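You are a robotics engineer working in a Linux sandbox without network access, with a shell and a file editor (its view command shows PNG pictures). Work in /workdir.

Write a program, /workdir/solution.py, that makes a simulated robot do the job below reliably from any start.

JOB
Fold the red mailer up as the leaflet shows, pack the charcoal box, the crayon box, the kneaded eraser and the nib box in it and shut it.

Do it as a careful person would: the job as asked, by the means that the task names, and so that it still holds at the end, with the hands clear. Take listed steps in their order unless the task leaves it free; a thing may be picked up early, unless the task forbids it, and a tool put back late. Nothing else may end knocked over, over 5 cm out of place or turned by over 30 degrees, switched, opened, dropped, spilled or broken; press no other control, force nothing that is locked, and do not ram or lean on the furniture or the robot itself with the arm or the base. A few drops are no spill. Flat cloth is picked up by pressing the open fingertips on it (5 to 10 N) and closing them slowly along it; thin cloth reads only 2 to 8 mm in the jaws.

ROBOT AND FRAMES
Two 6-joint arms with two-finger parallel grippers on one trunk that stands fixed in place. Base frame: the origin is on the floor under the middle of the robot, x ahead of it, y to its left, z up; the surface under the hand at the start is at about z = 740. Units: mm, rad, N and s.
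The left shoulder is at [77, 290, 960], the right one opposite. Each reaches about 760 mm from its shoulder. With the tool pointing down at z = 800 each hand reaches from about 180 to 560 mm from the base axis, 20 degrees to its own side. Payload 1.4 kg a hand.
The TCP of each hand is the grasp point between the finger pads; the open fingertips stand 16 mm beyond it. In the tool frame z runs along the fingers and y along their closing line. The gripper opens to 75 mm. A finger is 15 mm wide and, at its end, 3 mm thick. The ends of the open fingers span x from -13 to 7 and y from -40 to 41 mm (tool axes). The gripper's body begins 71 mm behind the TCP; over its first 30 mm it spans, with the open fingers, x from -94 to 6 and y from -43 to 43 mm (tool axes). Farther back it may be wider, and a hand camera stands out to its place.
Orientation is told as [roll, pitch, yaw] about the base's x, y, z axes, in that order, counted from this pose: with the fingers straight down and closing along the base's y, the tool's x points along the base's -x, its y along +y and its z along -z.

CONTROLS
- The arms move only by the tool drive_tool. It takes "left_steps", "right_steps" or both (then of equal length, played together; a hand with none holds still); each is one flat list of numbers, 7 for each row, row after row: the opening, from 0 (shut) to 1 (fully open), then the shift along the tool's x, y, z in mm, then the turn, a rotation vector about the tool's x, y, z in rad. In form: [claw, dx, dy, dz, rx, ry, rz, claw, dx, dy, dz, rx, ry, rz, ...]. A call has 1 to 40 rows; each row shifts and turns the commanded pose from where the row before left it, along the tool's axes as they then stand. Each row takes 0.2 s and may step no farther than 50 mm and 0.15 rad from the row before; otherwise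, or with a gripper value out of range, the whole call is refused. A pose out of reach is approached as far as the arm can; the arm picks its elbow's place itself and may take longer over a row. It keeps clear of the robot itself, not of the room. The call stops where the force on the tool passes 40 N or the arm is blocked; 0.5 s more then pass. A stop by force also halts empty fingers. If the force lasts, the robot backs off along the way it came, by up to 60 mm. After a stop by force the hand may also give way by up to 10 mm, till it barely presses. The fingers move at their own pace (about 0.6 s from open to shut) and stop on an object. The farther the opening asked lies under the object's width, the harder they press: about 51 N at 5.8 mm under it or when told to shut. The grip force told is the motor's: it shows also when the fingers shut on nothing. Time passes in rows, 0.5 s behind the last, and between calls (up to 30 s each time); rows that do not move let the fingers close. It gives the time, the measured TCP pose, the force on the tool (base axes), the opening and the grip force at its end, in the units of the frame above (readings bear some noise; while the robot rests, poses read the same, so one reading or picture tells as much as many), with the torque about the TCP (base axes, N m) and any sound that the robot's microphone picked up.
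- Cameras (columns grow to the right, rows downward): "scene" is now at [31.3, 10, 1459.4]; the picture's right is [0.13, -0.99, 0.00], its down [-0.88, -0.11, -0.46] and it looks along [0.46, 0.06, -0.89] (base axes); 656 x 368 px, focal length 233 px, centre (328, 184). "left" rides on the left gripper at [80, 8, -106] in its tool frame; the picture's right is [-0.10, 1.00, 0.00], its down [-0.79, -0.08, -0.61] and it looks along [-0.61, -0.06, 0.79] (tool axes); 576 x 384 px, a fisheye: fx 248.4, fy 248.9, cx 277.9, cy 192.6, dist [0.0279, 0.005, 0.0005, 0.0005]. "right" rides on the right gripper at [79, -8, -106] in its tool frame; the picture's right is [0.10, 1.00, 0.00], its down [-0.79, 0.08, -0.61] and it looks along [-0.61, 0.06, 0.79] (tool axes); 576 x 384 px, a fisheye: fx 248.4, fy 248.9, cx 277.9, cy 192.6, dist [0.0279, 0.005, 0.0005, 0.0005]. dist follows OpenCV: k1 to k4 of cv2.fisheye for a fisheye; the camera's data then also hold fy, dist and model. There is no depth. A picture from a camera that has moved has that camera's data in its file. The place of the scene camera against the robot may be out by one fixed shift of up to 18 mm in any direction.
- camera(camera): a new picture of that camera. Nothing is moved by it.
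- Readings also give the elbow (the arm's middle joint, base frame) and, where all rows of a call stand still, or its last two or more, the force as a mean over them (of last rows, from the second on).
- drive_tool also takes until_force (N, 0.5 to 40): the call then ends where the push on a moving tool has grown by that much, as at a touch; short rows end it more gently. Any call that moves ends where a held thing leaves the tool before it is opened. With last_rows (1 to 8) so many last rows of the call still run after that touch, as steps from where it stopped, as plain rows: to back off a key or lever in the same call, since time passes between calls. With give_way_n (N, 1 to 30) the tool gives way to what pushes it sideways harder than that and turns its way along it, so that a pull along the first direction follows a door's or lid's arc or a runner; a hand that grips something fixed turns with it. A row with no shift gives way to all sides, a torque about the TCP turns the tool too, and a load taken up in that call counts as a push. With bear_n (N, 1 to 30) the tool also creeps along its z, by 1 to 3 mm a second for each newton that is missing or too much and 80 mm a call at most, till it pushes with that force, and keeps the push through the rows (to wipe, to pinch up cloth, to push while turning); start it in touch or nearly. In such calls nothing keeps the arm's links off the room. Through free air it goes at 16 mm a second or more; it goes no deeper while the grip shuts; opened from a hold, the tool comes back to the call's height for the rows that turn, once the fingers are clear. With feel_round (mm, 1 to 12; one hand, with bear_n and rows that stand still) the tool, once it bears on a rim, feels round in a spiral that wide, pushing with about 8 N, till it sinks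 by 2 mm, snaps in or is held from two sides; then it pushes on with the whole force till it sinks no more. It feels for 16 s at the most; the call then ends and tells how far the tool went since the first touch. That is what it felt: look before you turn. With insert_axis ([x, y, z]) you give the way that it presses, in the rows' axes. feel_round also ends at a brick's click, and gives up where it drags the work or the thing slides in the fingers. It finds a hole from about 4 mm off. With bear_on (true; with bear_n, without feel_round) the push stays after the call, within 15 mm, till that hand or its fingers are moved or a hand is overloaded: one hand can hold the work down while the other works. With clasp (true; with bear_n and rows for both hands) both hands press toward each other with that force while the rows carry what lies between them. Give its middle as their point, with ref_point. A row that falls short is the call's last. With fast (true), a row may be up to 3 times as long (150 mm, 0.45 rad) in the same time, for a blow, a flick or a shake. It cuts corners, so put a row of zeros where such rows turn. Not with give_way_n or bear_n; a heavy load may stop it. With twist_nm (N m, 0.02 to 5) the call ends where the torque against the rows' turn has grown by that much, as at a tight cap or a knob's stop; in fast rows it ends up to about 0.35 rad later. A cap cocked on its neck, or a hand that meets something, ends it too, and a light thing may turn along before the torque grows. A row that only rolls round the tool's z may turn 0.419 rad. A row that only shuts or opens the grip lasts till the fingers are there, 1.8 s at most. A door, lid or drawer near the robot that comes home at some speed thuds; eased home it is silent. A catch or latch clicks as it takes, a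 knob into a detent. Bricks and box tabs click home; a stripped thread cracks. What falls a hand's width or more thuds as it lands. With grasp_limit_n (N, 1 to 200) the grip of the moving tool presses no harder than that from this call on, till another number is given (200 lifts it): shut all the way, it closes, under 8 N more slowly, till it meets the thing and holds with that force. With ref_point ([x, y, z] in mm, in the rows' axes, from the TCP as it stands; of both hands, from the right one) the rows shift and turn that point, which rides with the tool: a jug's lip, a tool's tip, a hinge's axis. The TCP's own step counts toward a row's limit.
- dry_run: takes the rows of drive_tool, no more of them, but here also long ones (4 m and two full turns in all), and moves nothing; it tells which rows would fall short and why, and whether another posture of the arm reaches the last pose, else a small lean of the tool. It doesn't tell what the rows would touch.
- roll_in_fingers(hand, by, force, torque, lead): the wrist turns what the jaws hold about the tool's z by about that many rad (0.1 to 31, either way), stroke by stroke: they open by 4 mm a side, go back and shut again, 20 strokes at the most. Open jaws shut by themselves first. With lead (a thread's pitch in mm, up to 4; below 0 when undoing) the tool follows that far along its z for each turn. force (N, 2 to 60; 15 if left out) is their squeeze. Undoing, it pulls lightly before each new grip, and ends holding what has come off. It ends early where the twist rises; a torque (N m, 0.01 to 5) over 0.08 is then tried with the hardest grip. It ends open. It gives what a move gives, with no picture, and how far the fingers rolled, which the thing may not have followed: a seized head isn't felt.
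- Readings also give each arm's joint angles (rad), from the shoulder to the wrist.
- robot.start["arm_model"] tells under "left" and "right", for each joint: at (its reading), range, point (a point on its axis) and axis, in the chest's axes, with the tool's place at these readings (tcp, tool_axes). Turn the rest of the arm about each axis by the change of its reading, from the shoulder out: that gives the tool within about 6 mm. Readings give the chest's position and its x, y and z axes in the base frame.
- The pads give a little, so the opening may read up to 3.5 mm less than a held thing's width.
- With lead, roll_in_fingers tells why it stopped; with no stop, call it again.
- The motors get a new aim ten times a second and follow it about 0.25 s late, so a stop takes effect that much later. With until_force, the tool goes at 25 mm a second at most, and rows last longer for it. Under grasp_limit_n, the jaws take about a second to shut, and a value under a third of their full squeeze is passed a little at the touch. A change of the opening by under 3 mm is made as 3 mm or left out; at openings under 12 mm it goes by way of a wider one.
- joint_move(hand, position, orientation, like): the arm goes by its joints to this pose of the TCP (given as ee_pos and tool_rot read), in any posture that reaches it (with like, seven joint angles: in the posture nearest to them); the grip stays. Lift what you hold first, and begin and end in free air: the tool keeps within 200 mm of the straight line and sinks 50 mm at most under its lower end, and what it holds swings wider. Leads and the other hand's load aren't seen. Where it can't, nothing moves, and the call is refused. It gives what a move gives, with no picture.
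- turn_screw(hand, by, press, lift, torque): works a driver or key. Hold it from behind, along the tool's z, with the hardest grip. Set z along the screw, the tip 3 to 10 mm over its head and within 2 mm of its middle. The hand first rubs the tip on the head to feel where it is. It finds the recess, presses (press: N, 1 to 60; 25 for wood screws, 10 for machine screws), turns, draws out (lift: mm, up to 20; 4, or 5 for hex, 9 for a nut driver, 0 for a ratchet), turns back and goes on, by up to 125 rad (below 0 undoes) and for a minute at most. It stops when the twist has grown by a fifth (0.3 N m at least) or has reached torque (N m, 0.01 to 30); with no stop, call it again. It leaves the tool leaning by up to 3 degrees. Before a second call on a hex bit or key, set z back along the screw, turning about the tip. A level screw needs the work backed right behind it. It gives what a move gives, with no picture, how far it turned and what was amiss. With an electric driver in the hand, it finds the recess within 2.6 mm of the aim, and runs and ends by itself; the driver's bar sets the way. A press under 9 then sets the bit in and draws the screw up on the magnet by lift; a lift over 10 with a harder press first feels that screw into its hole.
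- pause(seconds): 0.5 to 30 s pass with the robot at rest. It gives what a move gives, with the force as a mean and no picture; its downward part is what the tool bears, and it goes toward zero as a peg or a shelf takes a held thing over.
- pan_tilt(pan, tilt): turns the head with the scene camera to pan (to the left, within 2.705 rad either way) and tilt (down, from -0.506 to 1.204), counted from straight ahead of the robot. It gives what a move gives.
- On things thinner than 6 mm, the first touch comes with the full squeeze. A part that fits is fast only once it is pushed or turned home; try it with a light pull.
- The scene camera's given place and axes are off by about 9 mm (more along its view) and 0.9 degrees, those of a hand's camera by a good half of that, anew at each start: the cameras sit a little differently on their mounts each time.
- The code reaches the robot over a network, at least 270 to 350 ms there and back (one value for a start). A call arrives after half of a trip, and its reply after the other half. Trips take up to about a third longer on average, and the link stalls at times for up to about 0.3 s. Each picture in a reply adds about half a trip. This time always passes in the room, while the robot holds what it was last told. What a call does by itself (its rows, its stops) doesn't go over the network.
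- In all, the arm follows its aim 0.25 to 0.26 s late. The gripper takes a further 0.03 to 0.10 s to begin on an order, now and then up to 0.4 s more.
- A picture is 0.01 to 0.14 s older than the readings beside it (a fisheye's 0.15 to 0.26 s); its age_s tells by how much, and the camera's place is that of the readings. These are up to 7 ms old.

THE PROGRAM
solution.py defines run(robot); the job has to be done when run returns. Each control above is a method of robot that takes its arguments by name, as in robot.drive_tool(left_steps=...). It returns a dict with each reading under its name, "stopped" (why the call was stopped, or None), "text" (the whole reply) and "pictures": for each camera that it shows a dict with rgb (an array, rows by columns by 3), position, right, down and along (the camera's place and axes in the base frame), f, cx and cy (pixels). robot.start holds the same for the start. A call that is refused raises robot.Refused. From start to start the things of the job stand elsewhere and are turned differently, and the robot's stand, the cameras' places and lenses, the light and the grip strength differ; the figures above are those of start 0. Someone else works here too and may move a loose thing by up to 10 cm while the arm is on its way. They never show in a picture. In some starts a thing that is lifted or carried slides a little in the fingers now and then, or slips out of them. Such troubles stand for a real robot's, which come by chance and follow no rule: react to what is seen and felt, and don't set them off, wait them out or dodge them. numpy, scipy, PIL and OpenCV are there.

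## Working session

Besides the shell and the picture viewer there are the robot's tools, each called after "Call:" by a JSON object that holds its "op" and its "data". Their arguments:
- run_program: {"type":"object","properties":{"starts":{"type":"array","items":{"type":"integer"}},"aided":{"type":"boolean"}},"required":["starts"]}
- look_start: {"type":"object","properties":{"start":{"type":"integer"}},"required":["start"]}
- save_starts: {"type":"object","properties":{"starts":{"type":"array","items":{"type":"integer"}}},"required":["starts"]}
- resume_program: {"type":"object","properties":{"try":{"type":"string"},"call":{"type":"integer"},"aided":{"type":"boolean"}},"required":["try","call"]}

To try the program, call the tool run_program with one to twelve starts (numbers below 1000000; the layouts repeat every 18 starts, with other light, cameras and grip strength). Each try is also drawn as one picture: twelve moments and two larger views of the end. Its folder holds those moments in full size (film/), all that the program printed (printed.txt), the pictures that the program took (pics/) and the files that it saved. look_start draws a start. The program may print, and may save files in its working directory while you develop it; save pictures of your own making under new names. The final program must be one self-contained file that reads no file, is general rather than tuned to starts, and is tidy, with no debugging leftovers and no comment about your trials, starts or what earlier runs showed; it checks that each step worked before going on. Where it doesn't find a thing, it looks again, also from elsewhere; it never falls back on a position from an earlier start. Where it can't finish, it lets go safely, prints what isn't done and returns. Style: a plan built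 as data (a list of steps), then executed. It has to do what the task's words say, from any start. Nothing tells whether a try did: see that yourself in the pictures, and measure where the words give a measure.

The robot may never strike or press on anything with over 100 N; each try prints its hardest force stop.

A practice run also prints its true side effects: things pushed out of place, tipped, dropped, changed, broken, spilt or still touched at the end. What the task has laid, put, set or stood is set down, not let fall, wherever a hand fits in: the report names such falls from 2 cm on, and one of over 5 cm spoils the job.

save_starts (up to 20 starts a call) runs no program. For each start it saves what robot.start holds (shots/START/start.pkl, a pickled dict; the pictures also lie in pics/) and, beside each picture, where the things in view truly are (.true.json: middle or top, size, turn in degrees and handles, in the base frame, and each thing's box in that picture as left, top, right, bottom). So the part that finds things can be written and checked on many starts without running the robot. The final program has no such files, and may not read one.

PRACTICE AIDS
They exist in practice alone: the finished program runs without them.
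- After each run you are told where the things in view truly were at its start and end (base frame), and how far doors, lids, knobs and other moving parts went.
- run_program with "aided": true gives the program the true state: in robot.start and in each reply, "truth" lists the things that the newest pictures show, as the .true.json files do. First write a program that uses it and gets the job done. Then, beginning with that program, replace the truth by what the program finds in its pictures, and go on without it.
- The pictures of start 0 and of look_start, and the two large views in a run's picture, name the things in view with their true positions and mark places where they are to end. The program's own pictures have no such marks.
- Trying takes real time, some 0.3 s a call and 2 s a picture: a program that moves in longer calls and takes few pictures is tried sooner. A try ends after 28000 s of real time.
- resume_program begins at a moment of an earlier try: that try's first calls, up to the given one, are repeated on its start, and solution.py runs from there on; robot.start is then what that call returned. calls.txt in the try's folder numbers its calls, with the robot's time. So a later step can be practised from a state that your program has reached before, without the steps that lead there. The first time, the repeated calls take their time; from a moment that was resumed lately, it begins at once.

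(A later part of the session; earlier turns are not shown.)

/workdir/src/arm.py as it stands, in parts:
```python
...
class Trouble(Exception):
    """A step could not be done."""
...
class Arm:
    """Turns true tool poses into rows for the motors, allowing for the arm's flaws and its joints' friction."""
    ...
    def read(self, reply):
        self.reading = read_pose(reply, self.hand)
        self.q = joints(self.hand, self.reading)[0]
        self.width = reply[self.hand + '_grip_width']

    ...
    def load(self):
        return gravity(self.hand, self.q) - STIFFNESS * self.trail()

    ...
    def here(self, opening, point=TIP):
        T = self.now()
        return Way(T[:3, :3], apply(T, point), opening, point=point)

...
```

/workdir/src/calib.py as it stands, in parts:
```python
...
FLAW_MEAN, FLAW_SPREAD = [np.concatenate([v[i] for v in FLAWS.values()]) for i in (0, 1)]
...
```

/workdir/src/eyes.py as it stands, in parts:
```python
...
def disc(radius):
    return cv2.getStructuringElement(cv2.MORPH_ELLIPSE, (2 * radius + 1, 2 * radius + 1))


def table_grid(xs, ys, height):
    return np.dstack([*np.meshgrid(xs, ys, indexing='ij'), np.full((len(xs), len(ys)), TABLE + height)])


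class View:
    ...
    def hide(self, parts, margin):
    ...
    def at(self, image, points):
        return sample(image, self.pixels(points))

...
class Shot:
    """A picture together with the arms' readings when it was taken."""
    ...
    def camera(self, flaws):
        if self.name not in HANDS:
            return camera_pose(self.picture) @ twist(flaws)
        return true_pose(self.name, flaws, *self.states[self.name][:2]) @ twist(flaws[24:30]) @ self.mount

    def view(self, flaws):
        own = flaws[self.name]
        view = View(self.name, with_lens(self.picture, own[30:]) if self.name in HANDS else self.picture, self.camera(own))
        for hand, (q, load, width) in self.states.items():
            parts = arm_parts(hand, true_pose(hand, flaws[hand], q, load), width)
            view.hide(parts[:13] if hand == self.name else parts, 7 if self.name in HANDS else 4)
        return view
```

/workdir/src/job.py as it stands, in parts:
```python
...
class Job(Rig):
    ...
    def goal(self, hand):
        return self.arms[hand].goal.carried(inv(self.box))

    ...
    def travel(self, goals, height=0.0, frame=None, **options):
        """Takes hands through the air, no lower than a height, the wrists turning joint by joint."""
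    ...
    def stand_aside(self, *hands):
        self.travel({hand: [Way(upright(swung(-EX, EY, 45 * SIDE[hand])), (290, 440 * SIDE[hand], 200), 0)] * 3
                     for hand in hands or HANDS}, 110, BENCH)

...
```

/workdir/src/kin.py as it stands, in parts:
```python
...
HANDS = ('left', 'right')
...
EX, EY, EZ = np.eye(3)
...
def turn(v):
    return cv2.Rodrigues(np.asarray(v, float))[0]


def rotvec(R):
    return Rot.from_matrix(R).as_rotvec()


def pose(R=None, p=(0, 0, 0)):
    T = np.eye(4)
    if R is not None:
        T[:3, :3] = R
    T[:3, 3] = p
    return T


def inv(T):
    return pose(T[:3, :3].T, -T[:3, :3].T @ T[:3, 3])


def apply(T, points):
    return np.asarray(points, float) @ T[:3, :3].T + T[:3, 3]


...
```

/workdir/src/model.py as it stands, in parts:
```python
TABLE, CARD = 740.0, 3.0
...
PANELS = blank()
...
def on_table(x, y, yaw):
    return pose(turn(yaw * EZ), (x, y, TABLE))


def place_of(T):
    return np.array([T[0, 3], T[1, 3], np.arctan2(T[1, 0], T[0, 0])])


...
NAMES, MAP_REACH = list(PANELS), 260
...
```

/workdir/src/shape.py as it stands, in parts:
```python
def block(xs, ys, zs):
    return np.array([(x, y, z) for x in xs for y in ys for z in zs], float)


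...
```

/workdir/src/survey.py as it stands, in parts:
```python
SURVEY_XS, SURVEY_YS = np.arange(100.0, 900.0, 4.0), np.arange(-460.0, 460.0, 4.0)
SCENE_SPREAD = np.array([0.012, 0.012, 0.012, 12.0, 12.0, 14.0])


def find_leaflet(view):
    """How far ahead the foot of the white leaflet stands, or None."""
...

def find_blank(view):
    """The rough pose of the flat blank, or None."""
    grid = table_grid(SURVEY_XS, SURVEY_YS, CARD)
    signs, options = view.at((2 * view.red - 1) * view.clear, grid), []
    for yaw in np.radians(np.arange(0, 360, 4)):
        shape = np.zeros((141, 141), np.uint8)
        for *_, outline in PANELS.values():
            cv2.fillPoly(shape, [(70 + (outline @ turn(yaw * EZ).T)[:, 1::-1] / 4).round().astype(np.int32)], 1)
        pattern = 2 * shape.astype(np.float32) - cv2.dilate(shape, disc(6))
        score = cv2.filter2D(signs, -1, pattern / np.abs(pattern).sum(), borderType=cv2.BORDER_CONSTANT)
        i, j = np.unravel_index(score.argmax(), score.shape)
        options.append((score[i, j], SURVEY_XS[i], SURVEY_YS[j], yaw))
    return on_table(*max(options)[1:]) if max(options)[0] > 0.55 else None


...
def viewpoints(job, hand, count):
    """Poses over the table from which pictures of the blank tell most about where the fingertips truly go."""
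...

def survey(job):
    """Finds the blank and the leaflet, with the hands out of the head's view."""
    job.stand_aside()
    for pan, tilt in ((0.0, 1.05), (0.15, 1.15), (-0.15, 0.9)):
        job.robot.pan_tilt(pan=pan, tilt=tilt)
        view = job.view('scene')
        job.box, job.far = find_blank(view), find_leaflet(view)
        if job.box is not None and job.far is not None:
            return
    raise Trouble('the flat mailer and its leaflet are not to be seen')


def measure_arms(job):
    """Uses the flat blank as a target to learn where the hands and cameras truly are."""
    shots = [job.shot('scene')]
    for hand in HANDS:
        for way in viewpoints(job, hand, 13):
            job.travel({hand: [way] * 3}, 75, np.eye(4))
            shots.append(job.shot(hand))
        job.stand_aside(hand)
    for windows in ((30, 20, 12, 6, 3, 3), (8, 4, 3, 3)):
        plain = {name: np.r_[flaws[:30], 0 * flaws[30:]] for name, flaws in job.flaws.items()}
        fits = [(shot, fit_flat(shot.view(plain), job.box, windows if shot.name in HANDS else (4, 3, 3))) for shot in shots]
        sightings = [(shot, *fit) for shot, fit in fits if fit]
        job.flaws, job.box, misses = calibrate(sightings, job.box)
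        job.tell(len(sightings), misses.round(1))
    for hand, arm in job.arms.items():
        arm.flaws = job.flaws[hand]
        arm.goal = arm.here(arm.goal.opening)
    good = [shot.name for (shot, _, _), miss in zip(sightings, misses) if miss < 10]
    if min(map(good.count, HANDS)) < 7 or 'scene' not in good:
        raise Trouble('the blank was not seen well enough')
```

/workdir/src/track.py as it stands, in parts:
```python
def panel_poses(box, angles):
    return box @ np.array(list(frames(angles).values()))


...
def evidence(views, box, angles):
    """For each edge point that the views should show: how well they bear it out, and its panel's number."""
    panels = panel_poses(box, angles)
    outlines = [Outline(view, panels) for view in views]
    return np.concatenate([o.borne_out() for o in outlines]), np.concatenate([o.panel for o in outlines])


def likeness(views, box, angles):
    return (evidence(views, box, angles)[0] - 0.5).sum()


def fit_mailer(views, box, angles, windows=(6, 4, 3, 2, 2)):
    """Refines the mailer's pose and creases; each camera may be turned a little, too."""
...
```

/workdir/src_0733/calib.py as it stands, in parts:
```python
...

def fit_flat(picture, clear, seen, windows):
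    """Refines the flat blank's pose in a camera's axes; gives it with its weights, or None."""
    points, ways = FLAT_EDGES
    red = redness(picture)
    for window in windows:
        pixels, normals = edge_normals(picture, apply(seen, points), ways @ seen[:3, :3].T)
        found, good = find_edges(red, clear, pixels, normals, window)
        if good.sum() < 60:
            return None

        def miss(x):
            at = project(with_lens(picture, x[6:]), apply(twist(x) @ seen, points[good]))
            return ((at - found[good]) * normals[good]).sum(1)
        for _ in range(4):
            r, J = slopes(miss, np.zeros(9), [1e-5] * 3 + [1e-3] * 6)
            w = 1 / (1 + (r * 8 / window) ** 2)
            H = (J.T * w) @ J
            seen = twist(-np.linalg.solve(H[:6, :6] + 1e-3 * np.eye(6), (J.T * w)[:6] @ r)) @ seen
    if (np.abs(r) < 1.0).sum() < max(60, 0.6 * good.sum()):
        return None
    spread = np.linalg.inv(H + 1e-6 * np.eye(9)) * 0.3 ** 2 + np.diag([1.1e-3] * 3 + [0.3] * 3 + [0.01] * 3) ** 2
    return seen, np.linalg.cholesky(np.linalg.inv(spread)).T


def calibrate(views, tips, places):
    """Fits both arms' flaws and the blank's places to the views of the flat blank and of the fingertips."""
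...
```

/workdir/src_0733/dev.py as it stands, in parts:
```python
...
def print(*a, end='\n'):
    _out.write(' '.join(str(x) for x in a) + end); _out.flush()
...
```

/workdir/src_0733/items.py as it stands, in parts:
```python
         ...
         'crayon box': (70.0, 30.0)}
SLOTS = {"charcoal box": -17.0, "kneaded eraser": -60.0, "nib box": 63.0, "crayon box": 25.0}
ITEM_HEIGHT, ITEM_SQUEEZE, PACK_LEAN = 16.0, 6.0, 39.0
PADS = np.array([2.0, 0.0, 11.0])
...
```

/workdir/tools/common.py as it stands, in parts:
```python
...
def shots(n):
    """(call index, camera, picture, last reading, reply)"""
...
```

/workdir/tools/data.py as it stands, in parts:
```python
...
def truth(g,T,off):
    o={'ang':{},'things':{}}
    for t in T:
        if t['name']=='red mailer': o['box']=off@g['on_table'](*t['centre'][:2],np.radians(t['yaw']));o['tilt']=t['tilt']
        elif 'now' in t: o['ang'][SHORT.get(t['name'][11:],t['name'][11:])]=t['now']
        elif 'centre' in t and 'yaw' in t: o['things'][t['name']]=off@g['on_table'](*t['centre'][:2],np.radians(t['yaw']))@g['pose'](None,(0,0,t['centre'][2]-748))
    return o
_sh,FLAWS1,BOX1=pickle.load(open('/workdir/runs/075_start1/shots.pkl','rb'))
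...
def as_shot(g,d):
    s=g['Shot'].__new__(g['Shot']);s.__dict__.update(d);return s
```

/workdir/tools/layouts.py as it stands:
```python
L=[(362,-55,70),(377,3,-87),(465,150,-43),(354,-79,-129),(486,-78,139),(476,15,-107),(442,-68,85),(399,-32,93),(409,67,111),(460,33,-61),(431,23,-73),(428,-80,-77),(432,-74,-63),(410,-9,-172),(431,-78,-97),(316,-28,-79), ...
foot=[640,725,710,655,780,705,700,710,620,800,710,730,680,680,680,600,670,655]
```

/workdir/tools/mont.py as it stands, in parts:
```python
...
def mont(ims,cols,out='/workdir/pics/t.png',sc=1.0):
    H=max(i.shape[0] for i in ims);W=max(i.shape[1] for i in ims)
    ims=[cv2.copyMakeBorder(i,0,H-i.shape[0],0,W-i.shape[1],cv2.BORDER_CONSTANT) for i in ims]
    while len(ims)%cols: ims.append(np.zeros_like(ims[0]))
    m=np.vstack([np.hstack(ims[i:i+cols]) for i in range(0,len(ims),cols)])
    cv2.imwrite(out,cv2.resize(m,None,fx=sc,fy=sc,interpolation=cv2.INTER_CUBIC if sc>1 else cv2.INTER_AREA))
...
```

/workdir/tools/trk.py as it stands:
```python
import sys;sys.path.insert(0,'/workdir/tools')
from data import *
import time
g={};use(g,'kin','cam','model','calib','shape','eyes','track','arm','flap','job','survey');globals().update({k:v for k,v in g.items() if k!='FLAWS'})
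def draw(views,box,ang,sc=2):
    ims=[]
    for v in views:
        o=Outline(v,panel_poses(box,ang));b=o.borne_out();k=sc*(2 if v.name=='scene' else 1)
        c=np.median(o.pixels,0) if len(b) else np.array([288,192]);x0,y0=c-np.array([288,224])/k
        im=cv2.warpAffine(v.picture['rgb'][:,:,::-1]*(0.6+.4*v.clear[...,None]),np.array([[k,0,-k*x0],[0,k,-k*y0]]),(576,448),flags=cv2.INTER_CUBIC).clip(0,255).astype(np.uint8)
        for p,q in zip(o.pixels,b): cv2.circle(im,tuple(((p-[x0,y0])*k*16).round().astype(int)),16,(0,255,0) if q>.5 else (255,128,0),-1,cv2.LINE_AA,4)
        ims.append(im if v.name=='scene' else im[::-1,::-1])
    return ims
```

View /workdir/pics/t.png

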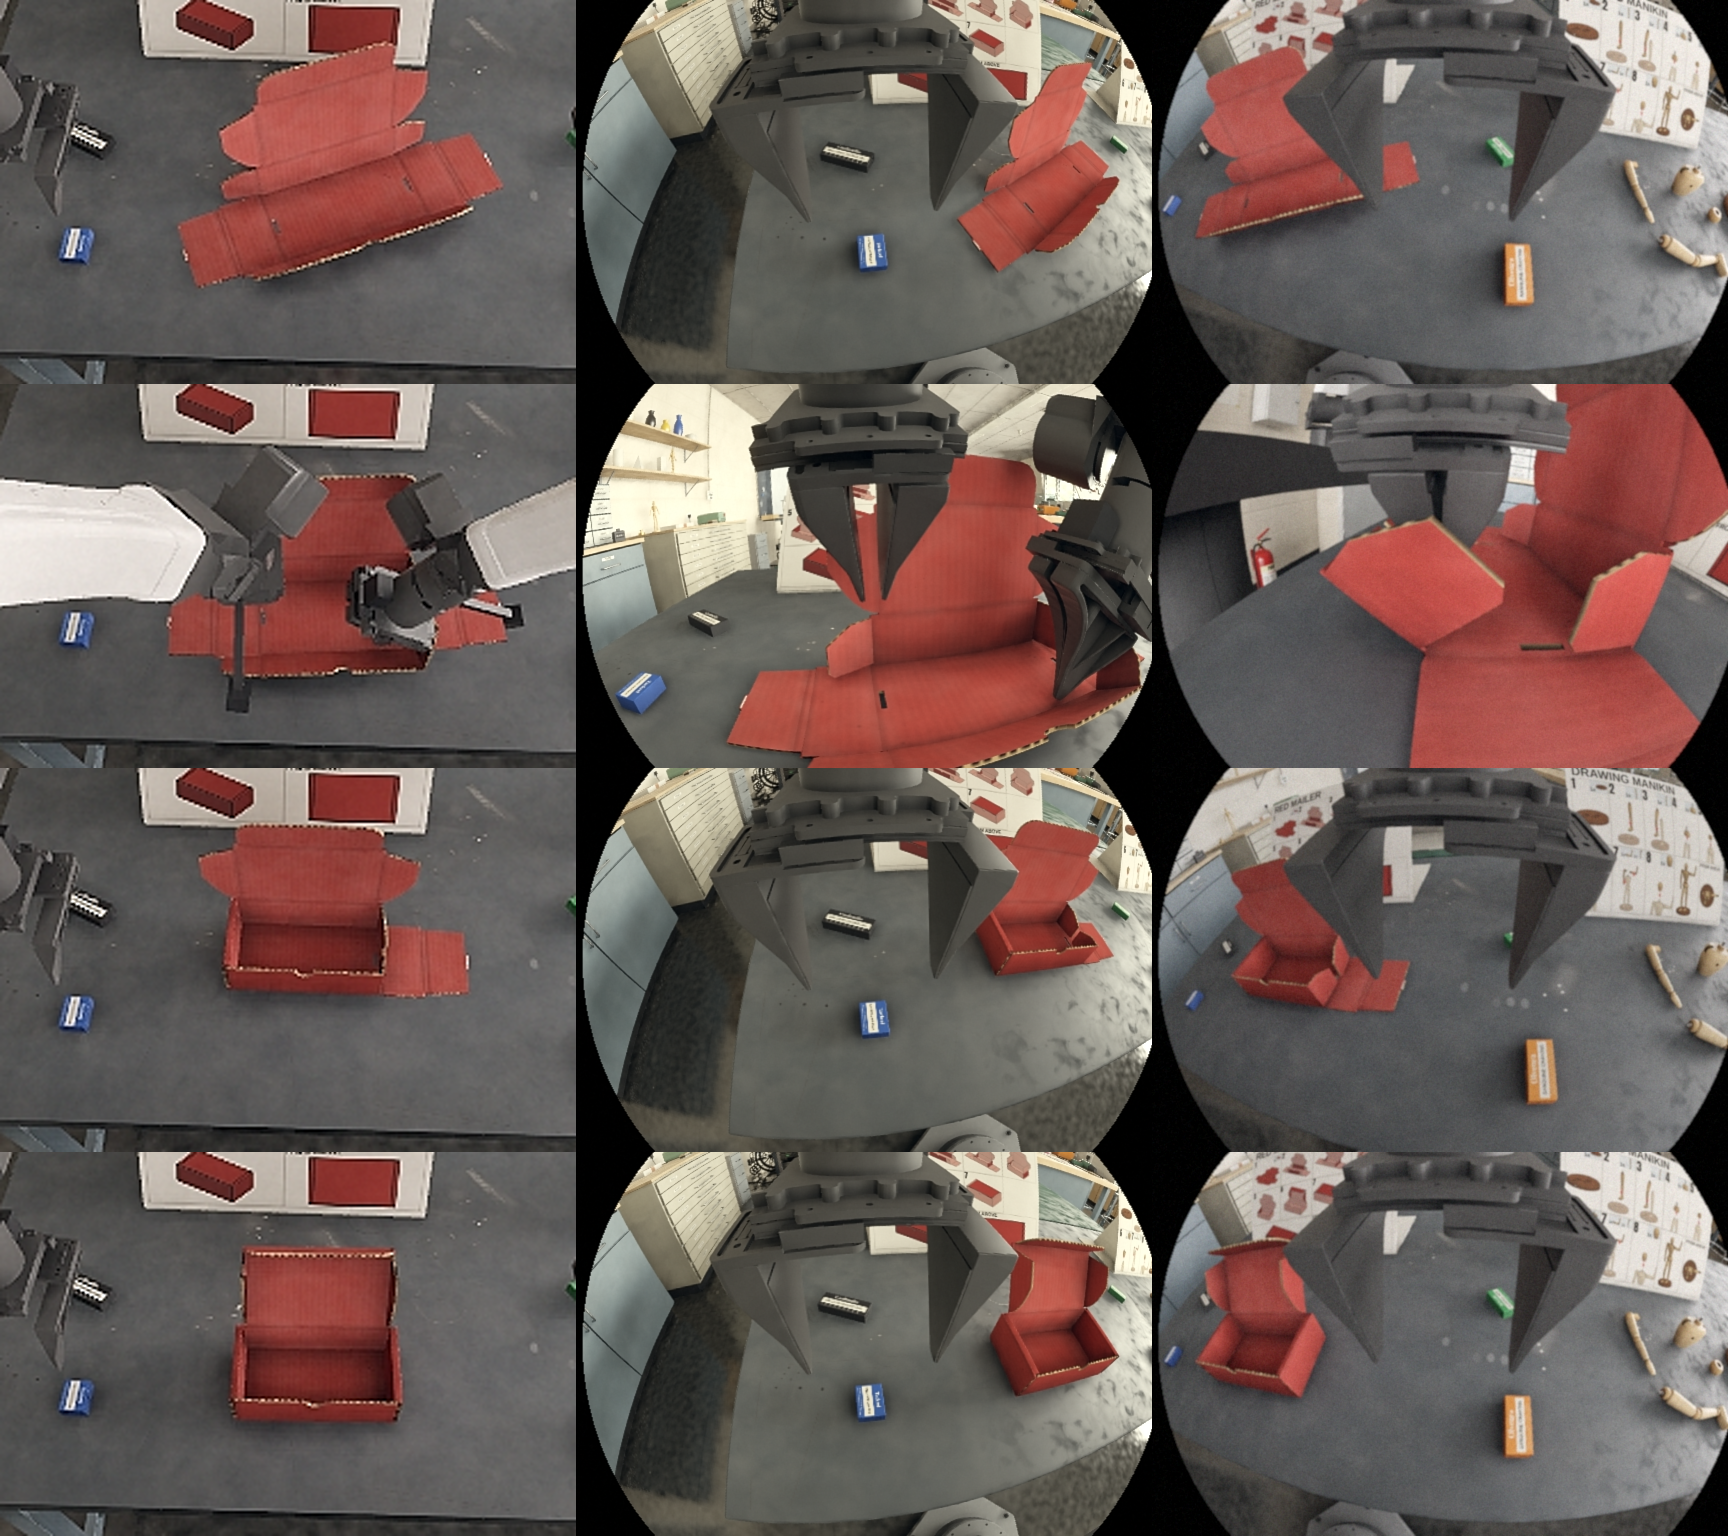

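```bash
cd /workdir && cat >> tools/trk.py <<'EOF'
def survey_run(n):
    d,log,_=load(n);sh,fl,box=pickle.load(open(d+'/shots.pkl','rb'))
    T=[t for l in log for t in l[2].get('truth',[])];m=[t for t in T if t['name']=='red mailer'][0]
    off=box@inv(on_table(*m['centre'][:2],np.radians(m['yaw'])))
    return [as_shot(g,x) for x in sh],fl,box,truth(g,T,off)
EOF
cat > /tmp/t.py <<'EOF'
import sys;sys.path.insert(0,'/workdir/tools')
from trk import *
ims=[]
for st in (8,12,15):
    sh,fl,box,T=survey_run('75/%d'%st);V=[s.view(fl) for s in sh]
    for name in ('charcoal box','kneaded eraser','nib box','crayon box'):
        p=T['things'][name][:3,3];grid=table_grid(p[0]+np.arange(60,-60,-1.),p[1]+np.arange(60,-60,-1.),16)
        near=max(V[3:-3],key=lambda v:v.at(v.clear,grid[20:-20,20:-20]).min()/np.linalg.norm(v.camera[:3,3]-p))
        for v in (V[0],V[1 if p[1]>0 else 2],near): ims.append((v.at(v.rgb,grid)*(.6+.4*v.at(v.clear,grid)[...,None]))[:,:,::-1].astype(np.uint8))
mont(ims,12)
EOF
python /tmp/t.py
```

```text
(no output)
```

View /workdir/pics/t.png

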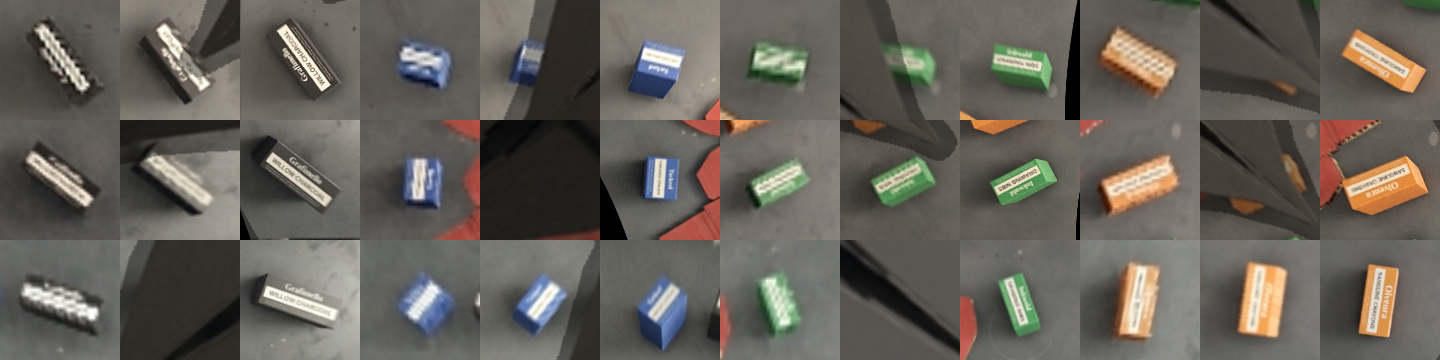

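```bash
cd /workdir && cat > /tmp/t.py <<'EOF'
import sys;sys.path.insert(0,'/workdir/tools')
from trk import *
use(g,'items');ITEMS=g['ITEMS']
ims=[];acc={n:[] for n in ITEMS}
for st in (1,8,12,15):
    sh,fl,box,T=survey_run('75/%d'%st);V=[s.view(fl) for s in sh]
    for name in ITEMS:
        P=T['things'][name];grid=apply(P,table_grid(np.arange(-50,50.1,.5),np.arange(25,-25.1,-.5),16-TABLE).transpose(1,0,2))
        vs=[v for v in V[3:-3] if v.at(v.clear,grid).min()>.9 and np.linalg.norm(v.camera[:3,3]-P[:3,3])<380]
        a=np.mean([v.at(v.rgb,grid) for v in vs],0) if vs else np.zeros(grid.shape)
        if vs: acc[name].append(a)
        ims.append(a[:,:,::-1].astype(np.uint8))
mont(ims,4,sc=1.5)
for n,a in acc.items():
    a=np.mean(a,0);w=a.min(2);py=w[:,70:130].mean(1);px=w[45:70].mean(0)
    d=np.gradient(py);e=np.gradient(px)
    print(n,ITEMS[n],'label y',25-.5*(30+d[30:55].argmax()),25-.5*(60+d[60:].argmin()),'x',-50+.5*e.argmax(),-50+.5*e.argmin(),a[27,80:120].mean(0),a[48,80:120].mean(0),a[3].mean(0))
EOF
python /tmp/t.py
```

```text
charcoal box (82.0, 32.0) label y 1.5 -9.5 x -37.5 38.0 [110.36 105.95  96.65] [204.46 198.4  180.65] [98.   96.74 90.4 ]
kneaded eraser (42.0, 32.0) label y 3.5 -8.0 x -20.0 19.0 [118.04 135.36 172.9 ] [215.07 213.36 207.52] [86.58 86.88 94.84]
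nib box (52.0, 26.0) label y 3.0 -6.5 x -25.0 27.0 [105.22 144.51 103.6 ] [190.43 197.32 170.55] [ 99.12 104.78  93.2 ]
crayon box (70.0, 30.0) label y 4.5 -5.5 x -31.0 35.5 [230.13 185.66 140.33] [218.68 202.52 180.98] [122.16 105.34  93.3 ]
```

View /workdir/pics/t.png

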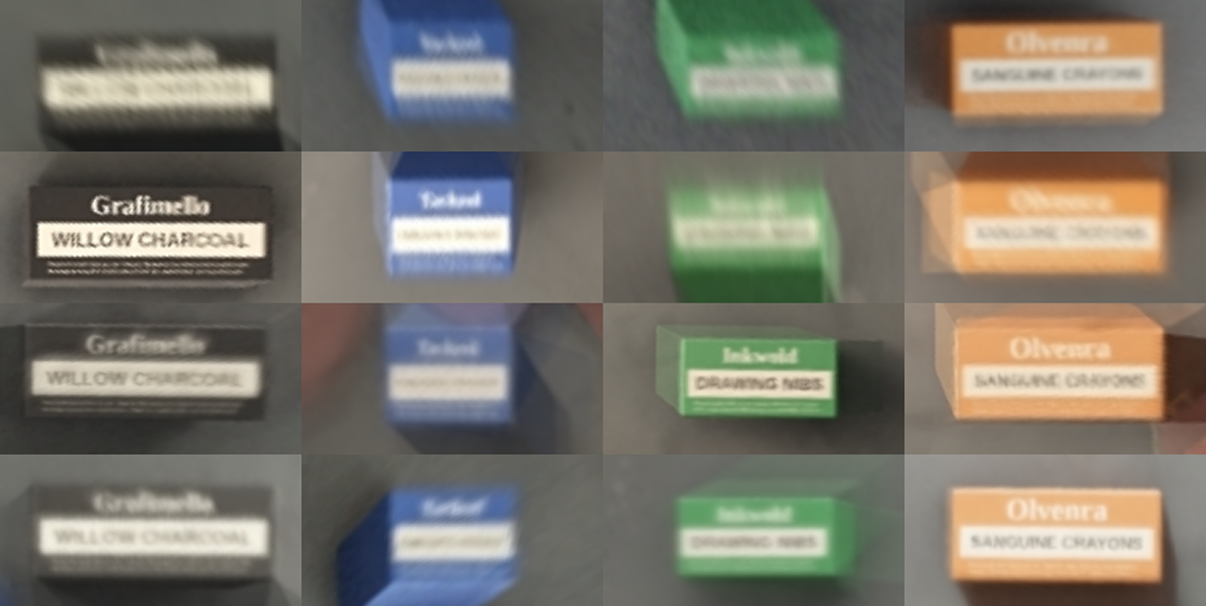

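```bash
cd /workdir && cat > src/spot.py <<'EOF'
ITEMS = {'kneaded eraser': (42.0, 32.0), 'nib box': (52.0, 26.0), 'charcoal box': (82.0, 32.0),
         'crayon box': (70.0, 30.0)}
ITEM_HEIGHT = 16.0
PRINT = {'label': (0.46, -0.26, 0.10), 'brand': (0.24, 0.20, 0.38), 'above': (0.5, 0.14, 0.5), 'below': (0.5, -0.5, -0.3)}


def tint(name, rgb):
    """How much each pixel has of an item's colour, from 0 to 1."""
    r, g, b = np.moveaxis(rgb / (rgb.sum(-1, keepdims=True) + 30), -1, 0)
    share = {'kneaded eraser': np.minimum(b - r, 1.5 * (b - g)) / 0.08 - 0.6,
             'nib box': np.minimum(g - r, g - b) / 0.05 - 0.5,
             'crayon box': np.minimum(r - g, g - b) / 0.04 - 0.8,
             'charcoal box': 2.4 - np.ptp([r, g, b], axis=0) / 0.04}[name]
    return np.clip(share, 0, 1)


def match_item(view, name, xs, ys, yaws, base=0.0):
    """The best match, on a grid of places, of an item's top with its white label: its merit and its pose."""
    step = xs[1] - xs[0]
    n = int(ITEMS[name][0] * 0.65 / step) + 1
    grid = table_grid(*[v[0] + step * np.arange(-n, len(v) + n) for v in (xs, ys)], base + ITEM_HEIGHT)
    rgb = view.at(view.rgb, grid)
    layers, options = np.dstack([np.log(rgb.min(2) + 25), tint(name, rgb), view.at(view.clear, grid)]), []
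    for yaw in yaws:
        means = []
        for half, low, high in PRINT.values():
            corners = (block((-half, half), (low, high), [0])[[0, 1, 3, 2]] * (*ITEMS[name], 0)) @ turn(yaw * EZ).T
            patch = cv2.fillConvexPoly(np.zeros((8 * n + 4, 8 * n + 4), np.float32),
                                       (corners[:, 1::-1] * 4 / step + 4 * n + 1.5).round().astype(np.int32), 1)
            patch = cv2.resize(patch, None, fx=0.25, fy=0.25, interpolation=cv2.INTER_AREA)
            means.append(cv2.filter2D(layers, -1, patch / patch.sum())[n:-n, n:-n])
        (label, brand, above, below), colour, clear = np.moveaxis(means, -1, 0)
        contrast = label - np.maximum(above, below) + 0.5 * (brand - above)
        merit = contrast * colour[2:].min(0) * (clear.min(0) > 0.97)
        i, j = np.unravel_index(merit.argmax(), merit.shape)
        options.append((merit[i, j], xs[i], ys[j], yaw))
    return max(options)[0], on_table(*max(options)[1:]) @ pose(None, base * EZ)


def spot_item(view, name, low, high, base=0.0):
    """An item's merit and pose within an area of the table."""
    _, rough = match_item(view, name, *[np.arange(a, b, 3.0) for a, b in zip(low, high)], np.radians(range(0, 360, 10)), base)
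    x, y, yaw = place_of(rough)
    near, turns = np.arange(-9.0, 9.1), np.radians(np.arange(-12, 13, 2))
    return match_item(view, name, x + near, y + near, yaw + np.r_[turns, turns + np.pi], base)
EOF
cat > /tmp/t.py <<'EOF'
import sys;sys.path.insert(0,'/workdir/tools')
from trk import *
from layouts import foot
use(g,'spot');globals().update({k:g[k] for k in('ITEMS','spot_item')})
def test(v,things,far,tag):
    out=tag
    for name in ITEMS:
        t=time.time();m,P=spot_item(v,name,(200,-440),(far-25,440));t=time.time()-t
        if name not in things: out+=' | none %.2f'%m;continue
        e=place_of(inv(things[name])@P)*[1,1,57.3]
        w=copy.copy(v);w.clear=v.clear.copy();w.hide([apply(things[name],block((-50,50),(-40,40),[16]))],2);m2,P2=spot_item(w,name,(200,-440),(far-25,440))
        out+=' | %.2f (%.2f) %4d %4d %4d'%(m,m2,*e.round())
    print(out,'%.1fs'%t)
for st in (1,8,12,15):
    sh,fl,box,T=survey_run('75/%d'%st)
    for k in (0,-3,-2,-1): test(sh[k].view(fl),T['things'],foot[st]-30,'%2d %s'%(st,sh[k].name[0]))
for st in range(18):
    r=pickle.load(open(f'/workdir/shots/{st}/start.pkl','rb'));arms={h:Arm(h,r) for h in HANDS}
    v=Shot('scene',r['pictures']['scene'],arms).view({'scene':np.zeros(6),'left':FLAW_MEAN,'right':FLAW_MEAN})
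    T=json.load(open(glob.glob(f'/workdir/shots/{st}/pics/*scene*true.json')[0]));T=T if isinstance(T,list) else T['things']
    test(v,truth(g,T,np.eye(4))['things'],foot[st]-20,'%2d s'%st)
EOF
python /tmp/t.py
```

```text
 1 s | 0.79 (0.00)    0    1   -1 | 0.35 (0.00)    4   -2   -1 | 1.11 (0.23)    1   -1    1 | 0.45 (0.01)   -3    3   -2 1.2s
 1 s | 0.81 (0.00)    0    1   -1 | 0.36 (-0.00)    4   -2   -1 | 0.37 (0.23)   42   -5 -177 | 0.47 (0.00)   -3    3   -2 1.2s
 1 l | 0.75 (-0.00)    0    1    1 | 0.10 (-0.00)   17    6 -147 | 0.88 (0.22)    2   -1    1 | 0.03 (0.01)    9   54 -124 1.5s
 1 r | 0.22 (0.00)  -24    4  151 | 0.01 (-0.00)    7   42  -97 | 0.70 (0.18)    2   -1    1 | 0.65 (0.00)   -1    3    0 1.4s
 8 s | 0.41 (-0.00)   -2    0   -2 | 0.25 (0.00)   -3    1   -2 | 0.86 (0.23)   -1   -1   -1 | 0.35 (0.08)    4   -1   -4 1.3s
 8 s | 0.41 (-0.00)   -2    0   -2 | 0.08 (-0.00)  -17   -1  -78 | 0.82 (0.23)   -1   -1   -1 | 0.36 (0.08)    4   -1   -2 1.2s
 8 l | 0.58 (-0.00)   -1    0    0 | 0.11 (-0.00)  -18   -4   32 | 0.90 (0.28)   -1   -1   -1 | 0.12 (0.03)   23    0 -136 1.3s
 8 r | 0.29 (-0.00)   -9   -1   -6 | 0.40 (-0.00)   -2    1    0 | 0.20 (0.20)   66 -114   21 | 0.65 (0.01)    3   -1    0 1.2s
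12 s | 0.55 (-0.00)    3    1   -4 | 0.33 (-0.00)    6    0   -2 | 0.93 (0.25)   -1    3   -1 | 0.49 (0.02)    5    1    0 1.3s
12 s | 0.55 (0.00)    1    1    0 | 0.34 (-0.00)    6    0   -2 | 0.94 (0.30)   -1    2   -1 | 0.49 (0.02)    5    1   -2 1.2s
12 l | 0.39 (-0.00)    1   -2  176 | -0.00 (-0.00)  352  -73  -16 | 0.87 (0.28)   -2    3   -1 | 0.06 (0.01)   23    0  172 1.2s
12 r | 0.21 (0.00)   -1    0    0 | 0.48 (-0.00)    1    0   -2 | 0.22 (0.22)   15  171  -51 | 0.70 (0.02)    1    0    0 1.2s
15 s | 0.52 (-0.00)    1   -1   -1 | 0.34 (0.00)    1    0    3 | 0.91 (0.27)    0    1   -1 | 0.31 (0.00)    4   -4  180 1.1s
15 s | 0.00 (-0.00)   30  -63  -53 | 0.35 (-0.00)    1    0    3 | 0.91 (0.27)    1    1   -1 | 0.33 (0.00)    4   -4  180 1.2s
15 l | 0.17 (-0.00)   17   -6  179 | 0.06 (-0.00)   -7   -6  -91 | 0.83 (0.18)    0    1   -1 | 0.00 (0.00)  -62 -227  124 1.2s
15 r | 0.13 (-0.00)   31  -45  -31 | 0.00 (0.00)  264   46  173 | 0.80 (0.21)    2    1   -1 | 0.56 (0.00)   -1   -2    0 1.2s
 0 s | 0.70 (0.03)    2    5    1 | -0.00 (-0.00)  118  151  -79 | 0.97 (0.12)    9    1    0 | -0.00 (-0.00)  160  112   31 1.2s
 1 s | 0.05 (-0.00)  -39  -10  -15 | 0.00 (0.00) -146  415   85 | 0.25 (0.25)  230 -260  131 | 0.00 (0.00)   -4  -45   80 1.5s
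 2 s | 0.01 (0.01)  -53 -155   33 | -0.00 (-0.00)  -93 -235  151 | 0.39 (0.39) -318 -142   63 | 0.00 (0.00) -295  546   81 1.6s
 3 s | -0.00 (-0.00)  634  192  -39 | -0.00 (-0.00) -163   63   38 | 1.00 (0.13)    6    5    2 | 0.31 (0.00)    1   -4  180 1.5s
 4 s | 0.29 (0.00)    9   -4   -3 | -0.00 (-0.00)  310  353  -60 | 0.86 (0.35)   -1   -9    0 | 0.15 (0.00)   12   -3  178 1.5s
 5 s | -0.00 (-0.00)  454  144  132 | 0.00 (0.00) -117 -504   -5 | 0.45 (0.45)  -71 -313  -88 | 0.00 (0.00)  240  279 -146 1.5s
 6 s | 0.69 (-0.00)   16   -1   -1 | 0.02 (-0.00)   15  -18   90 | 0.81 (0.41)   13   10    1 | 0.06 (0.06)   87 -689  175 1.4s
 7 s | -0.00 (-0.00)   57  204  -60 | 0.42 (-0.00)   -1  -10   -1 | 0.95 (0.26)    6    8   -1 | 0.11 (0.03)   29   -1 -178 1.4s
 8 s | 0.00 (-0.00)  -10   50   84 | 0.09 (-0.00)   13  -14  146 | 0.34 (0.24)  -48  -10 -177 | 0.02 (0.02)  479  357  -22 1.2s
 9 s | 0.00 (0.00)   21   41   79 | -0.00 (-0.00) -122 -676 -155 | 0.58 (0.58) -354  -18 -150 | 0.02 (0.02)  361 -219 -122 1.6s
10 s | -0.00 (-0.00) -356 -746 -162 | 0.14 (-0.00)   -3   10   -1 | 0.39 (0.39)  190 -152  -13 | 0.28 (0.00)    6    8   -3 1.4s
11 s | 0.53 (-0.00)   27  -14    0 | 0.32 (0.01)   52  -15   -2 | 0.65 (0.24)   36  -13   -1 | 0.41 (0.04)  -14  -36    1 1.5s
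12 s | -0.00 (-0.00) -216  363  -83 | 0.33 (0.00)    0    9   -1 | 0.60 (0.41)   18   -7    0 | 0.20 (0.01)    3   13 -153 1.3s
13 s | 0.77 (-0.00)   -9   17    0 | -0.00 (-0.00) -237   33  -97 | 0.29 (0.29) -172 -261  129 | -0.00 (-0.00)  397  255    6 1.3s
14 s | 0.75 (-0.00)   -7  -19   -1 | 0.44 (-0.00)  -11   14   -1 | 0.24 (0.24) -498 -303   15 | 0.09 (0.00)   -8  -13 -124 1.3s
15 s | 0.58 (-0.00)   18    3   -3 | -0.00 (-0.00)  389  155  -17 | 0.91 (0.19)    3   18   -1 | 0.29 (0.00)   -7    4  178 1.2s
16 s | 0.43 (-0.00)  -22    9   -1 | 0.01 (-0.00)   10    8 -106 | 0.68 (0.23)   17   -5   -1 | 0.02 (0.02)  555  118  -34 1.4s
17 s | -0.00 (-0.00)  213   17   76 | 0.50 (0.00)  -19   18    2 | 0.27 (0.27)  387   57 -170 | 0.53 (0.00)   -6  -20    0 1.2s
```

```bash
cd /workdir && python - <<'EOF'
import re
def sub(f,a,b,n=1):
    s=open(f'src/{f}.py').read();assert a in s,(f,a);open(f'src/{f}.py','w').write(s.replace(a,b) if n==0 else s.replace(a,b,n))
def cut(f,a,b,new=''):
    s=open(f'src/{f}.py').read();i=s.index(a);j=s.index(b,i) if b else len(s);open(f'src/{f}.py','w').write(s[:i]+new+s[j:])
open('tools/ed.py','w').write('''def sub(f,a,b,n=1):
    p=f'/workdir/src/{f}.py';s=open(p).read();assert a in s,(f,a);open(p,'w').write(s.replace(a,b) if n==0 else s.replace(a,b,n))
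def cut(f,a,b,new=''):
    p=f'/workdir/src/{f}.py';s=open(p).read();i=s.index(a);j=s.index(b,i+1) if b else len(s);open(p,'w').write(s[:i]+new+s[j:])
def add(f,t): open(f'/workdir/src/{f}.py','a').write(t)
''')
s=open('src/track.py').read()
open('src/track.py','w').write('''SURVEY_XS, SURVEY_YS = np.arange(100.0, 900.0, 4.0), np.arange(-460.0, 460.0, 4.0)
WATCHED = ('front', 'back', 'lid', 'tuck', 'wing L', 'wing R')


'''+s+'''

def find_mailer(view, box, angles, turns):
    """The mailer's rough pose, from the patch of table that it covers with red, and how well that matches."""
    eye, options = view.camera[:3, 3], []
    signs = view.at((2 * view.red - 1) * view.clear, table_grid(SURVEY_XS, SURVEY_YS, CARD))
    for yaw in place_of(box)[2] + np.radians(turns):
        shape = np.zeros((141, 141), np.uint8)
        for T, (*_, outline) in zip(panel_poses(on_table(*box[:2, 3], yaw), angles), PANELS.values()):
            sight = apply(T, outline) - eye
            patch = eye + sight * (TABLE + CARD - eye[2]) / sight[:, 2:] - box[:3, 3]
            cv2.fillPoly(shape, [(70 + patch[:, 1::-1] / 4).round().astype(np.int32)], 1)
        pattern = 2 * shape.astype(np.float32) - cv2.dilate(shape, disc(6))
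        score = cv2.filter2D(signs, -1, pattern / np.abs(pattern).sum(), borderType=cv2.BORDER_CONSTANT)
        i, j = np.unravel_index(score.argmax(), score.shape)
        options.append((score[i, j], SURVEY_XS[i], SURVEY_YS[j], yaw))
    return on_table(*max(options)[1:]), max(options)[0]


def follow(views, box, angles, creases):
    """The mailer's state, with some creases sought over their whole range, and the share of its edges borne out."""
    angles, turned = dict(angles), views
    for _ in range(3 if creases else 2):
        for name in creases:
            angles[name] = max(np.arange(-55, 92, 2.0) if name == 'lid' else np.arange(-15, 112, 3.0),
                               key=lambda a: likeness(turned, box, {**angles, name: a}) - abs(a - angles[name]) / 40)
        fitted, found, turned = fit_mailer(views, box, angles)
        box = on_table(*place_of(fitted))
    angles.update({name: found[name] for name in (*WATCHED, *creases)})
    return evidence(turned, fitted, found)[0].mean(), box, angles


def track(views, box, angles, creases):
    """Follows the mailer from its last state; where that fits badly, seeks its place and all its creases anew."""
    best = follow(views, box, angles, creases)
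    for sought in (creases, NAMES[1:]):
        if best[0] < 0.8:
            rough = find_mailer(views[0], box, angles, range(-40, 41, 4))[0]
            best = max([best] + [follow(views, at, angles, sought) for at in (rough, best[1])], key=lambda fit: fit[0])
    return best
''')
cut('survey','SURVEY_XS, SURVEY_YS =','SCENE_SPREAD')
cut('survey','def find_blank','def fit_flat')
cut('survey','def survey(job)',None,'''def survey(job):
    """Finds the blank and the leaflet, with the hands out of the head's view."""
    job.stand_aside()
    for pan, tilt in ((0.0, 1.05), (0.15, 1.15), (-0.15, 0.9)):
        job.robot.pan_tilt(pan=pan, tilt=tilt)
        shot = job.shot('scene')
        view = shot.view(job.flaws)
        (job.box, match), job.far = find_mailer(view, on_table(400, 0, 0), job.angles, range(0, 360, 4)), find_leaflet(view)
        if match > 0.55 and job.far is not None:
            return shot
    raise Trouble('the flat mailer and its leaflet are not to be seen')


def measure_arms(job):
    """Uses the flat blank as a target to learn where the hands and cameras truly are."""
    shots = [survey(job)]
    for hand in HANDS:
        for way in viewpoints(job, hand, 13):
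            job.travel({hand: [way] * 3}, 75, np.eye(4))
            shots.append(job.shot(hand))
        job.stand_aside(hand)
    shots.append(job.shot('scene'))
    for rough in (True, False):
        plain, sightings = {name: np.r_[flaws[:30], 0 * flaws[30:]] for name, flaws in job.flaws.items()}, []
        for shot in shots:
            view = shot.view(plain)
            fit = fit_flat(view, find_mailer(view, job.box, job.angles, range(-12, 13, 3))[0] if rough else job.box,
                           (12, 6, 3, 3) if shot.name in HANDS else (4, 3, 3))
            sightings += [(shot, *fit)] if fit else []
        job.flaws, job.box, misses = calibrate(sightings, job.box)
    job.tell(len(sightings), misses.round(1), place_of(job.box), job.far)
    good = [shot.name for (shot, _, _), miss in zip(sightings, misses) if miss < 10]
    if min(map(good.count, HANDS)) < 9 or good.count('scene') < 2:
        raise Trouble('the blank was not seen well, or did not lie still')
    for hand, arm in job.arms.items():
        arm.flaws = job.flaws[hand]
        arm.goal = arm.here(arm.goal.opening)
    job.views = [shot.view(job.flaws) for shot in shots[::-1]]
''')
sub('spot',"PRINT = ","CONTRAST = {'kneaded eraser': 0.5, 'nib box': 0.35, 'charcoal box': 0.9, 'crayon box': 0.4}\nPRINT = ")
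sub('spot',"merit = contrast * colour","merit = contrast / CONTRAST[name] * colour")
cut('items','ITEMS = {','SLOTS')
sub('items','ITEM_HEIGHT, ITEM_SQUEEZE, PACK_LEAN = 16.0, 6.0, 39.0','ITEM_SQUEEZE, PACK_LEAN = 8.0, 39.0')
sub('items','{"charcoal box": -17.0, "kneaded eraser": -60.0, "nib box": 63.0, "crayon box": 25.0}',"{'kneaded eraser': -60.0, 'nib box': 63.0, 'charcoal box': -17.0, 'crayon box': 25.0}")
EOF
python - <<'EOF'
import sys;sys.path.insert(0,'/workdir/tools')
from trk import *
sets=pickle.load(open('/workdir/pics/sets1.pkl','rb'))
def T(run,call,wrong,cre,shift=(0,0,0),right={}):
    s=[s for s in sets if s['run']==run and s['call']==call][0]
    views=[as_shot(g,x).view(FLAWS1) for x in s['shots'][-3:]]
    ang={**dict.fromkeys(PANELS,0.),**{k:v for k,v in s['ang'].items() if k in PANELS},**right}
    t=time.time();q,b,a=track(views,s['box']@pose(turn(np.radians(shift[2])*EZ),(*shift[:2],0)),{**ang,**wrong},cre)
    print(run,call,'%.1fs q %.2f'%(time.time()-t,q),(place_of(inv(s['box'])@b)*[1,1,57.3]).round(1),{k:(round(a[k]),round(ang[k])) for k in ang if k in wrong or abs(a[k]-ang[k])>3})
T(43,98,{'back':0},['back']);T(43,98,{'front':0},['front']);T(43,98,{},[],(80,-50,25));T(43,98,{'back':40,'front':10},[],(10,10,5))
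T(50,176,{'front ear R':0,'back ear R':20},['front ear R','back ear R'])
T(50,176,{'outer R':90,'top R':90,'inner R':90},['outer R','inner R','top R'])
T(70,280,{'lid':91},['lid']);T(70,280,{'wing L':30,'tuck':20},['tuck','wing L']);T(74,392,{'lid':50},['lid']);T(74,392,{'lid':91},['lid']);T(70,393,{'lid':91,'tuck':88},['lid','tuck'],(4,4,4));T(71,387,{'lid':91,'tuck':88},['lid','tuck'])
T(28,4,{'back':84},['back']);T(28,4,{'front':14,'tuck':14},['front','tuck'])
EOF
```

```text
43 98 0.6s q 0.94 [-0.9 -1.3  0.6] {'back': (80, 81)}
43 98 0.6s q 0.94 [-0.9 -1.2  0.6] {'front': (56, 55)}
43 98 0.4s q 0.90 [-2.5  3.6  0.9] {'front': (50, 55), 'back': (84, 81)}
43 98 16.2s q 0.94 [-0.8 -1.2  0.6] {'front': (55, 55), 'back': (80, 81)}
50 176 1.1s q 0.91 [ 0.6 -1.1  0.2] {'front ear R': (-2, 86), 'back ear R': (83, 81)}
50 176 1.5s q 0.82 [-0.9 -0.4  0.3] {'outer R': (95, 0), 'top R': (88, 1), 'inner R': (105, 1)}
70 280 1.0s q 0.93 [0.2 0.1 0.7] {'lid': (-27, -31)}
70 280 1.1s q 0.93 [0.3 0.1 0.7] {'lid': (-28, -31), 'tuck': (80, 81), 'wing L': (91, 92)}
74 392 1.0s q 0.96 [-0.8 -0.6  0.6] {'lid': (85, 91), 'tuck': (84, 88)}
74 392 1.0s q 0.96 [-0.8 -0.6  0.6] {'lid': (85, 91), 'tuck': (84, 88)}
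70 393 1.5s q 0.91 [-0.9 -0.6  0.3] {'lid': (53, 50), 'tuck': (68, 72)}
71 387 1.4s q 0.93 [2.4 0.6 0.1] {'back': (88, 91), 'lid': (-2, -26), 'tuck': (77, 74)}
28 4 0.5s q 0.99 [-0.3 -0.  -0.1] {'back': (0, 0)}
28 4 0.9s q 0.99 [-0.3 -0.  -0.1] {'front': (-1, 0), 'tuck': (-1, 0)}
```

```bash
cd /workdir && python - <<'EOF'
import sys;sys.path.insert(0,'/workdir/tools')
from trk import *
sets=pickle.load(open('/workdir/pics/sets1.pkl','rb'));ims=[]
for run,call in ((50,176),(70,280),(74,392)):
    s=[s for s in sets if s['run']==run and s['call']==call][0]
    views=[as_shot(g,x).view(FLAWS1) for x in s['shots'][-3:]]
    ang={**dict.fromkeys(PANELS,0.),**{k:v for k,v in s['ang'].items() if k in PANELS}}
    b,a,vs=fit_mailer(views,s['box'],ang);print({k:(round(a[k]),round(ang[k])) for k in WATCHED},(inv(s['box'])@b)[:3,3],np.degrees(rotvec((inv(s['box'])@b)[:3,:3])))
    ims+=draw(vs[1:],b,ang,3 if run!=74 else 4)
mont([cv2.resize(i,None,fx=.9,fy=.9,interpolation=cv2.INTER_AREA) for i in ims[::2]+ims[1::2]],3)
EOF
```

```text
{'front': (91, 89), 'back': (89, 88), 'lid': (-1, 0), 'tuck': (14, 14), 'wing L': (1, 1), 'wing R': (0, 0)} [ 0.6  -0.98  1.09] [0.52 0.01 0.22]
{'front': (91, 90), 'back': (87, 89), 'lid': (-27, -31), 'tuck': (80, 81), 'wing L': (91, 92), 'wing R': (88, 88)} [0.3  0.06 0.31] [0.05 0.21 0.73]
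{'front': (89, 89), 'back': (90, 91), 'lid': (102, 91), 'tuck': (88, 88), 'wing L': (92, 92), 'wing R': (89, 89)} [-0.04 -0.46  0.07] [-0.13  0.19  0.43]
```

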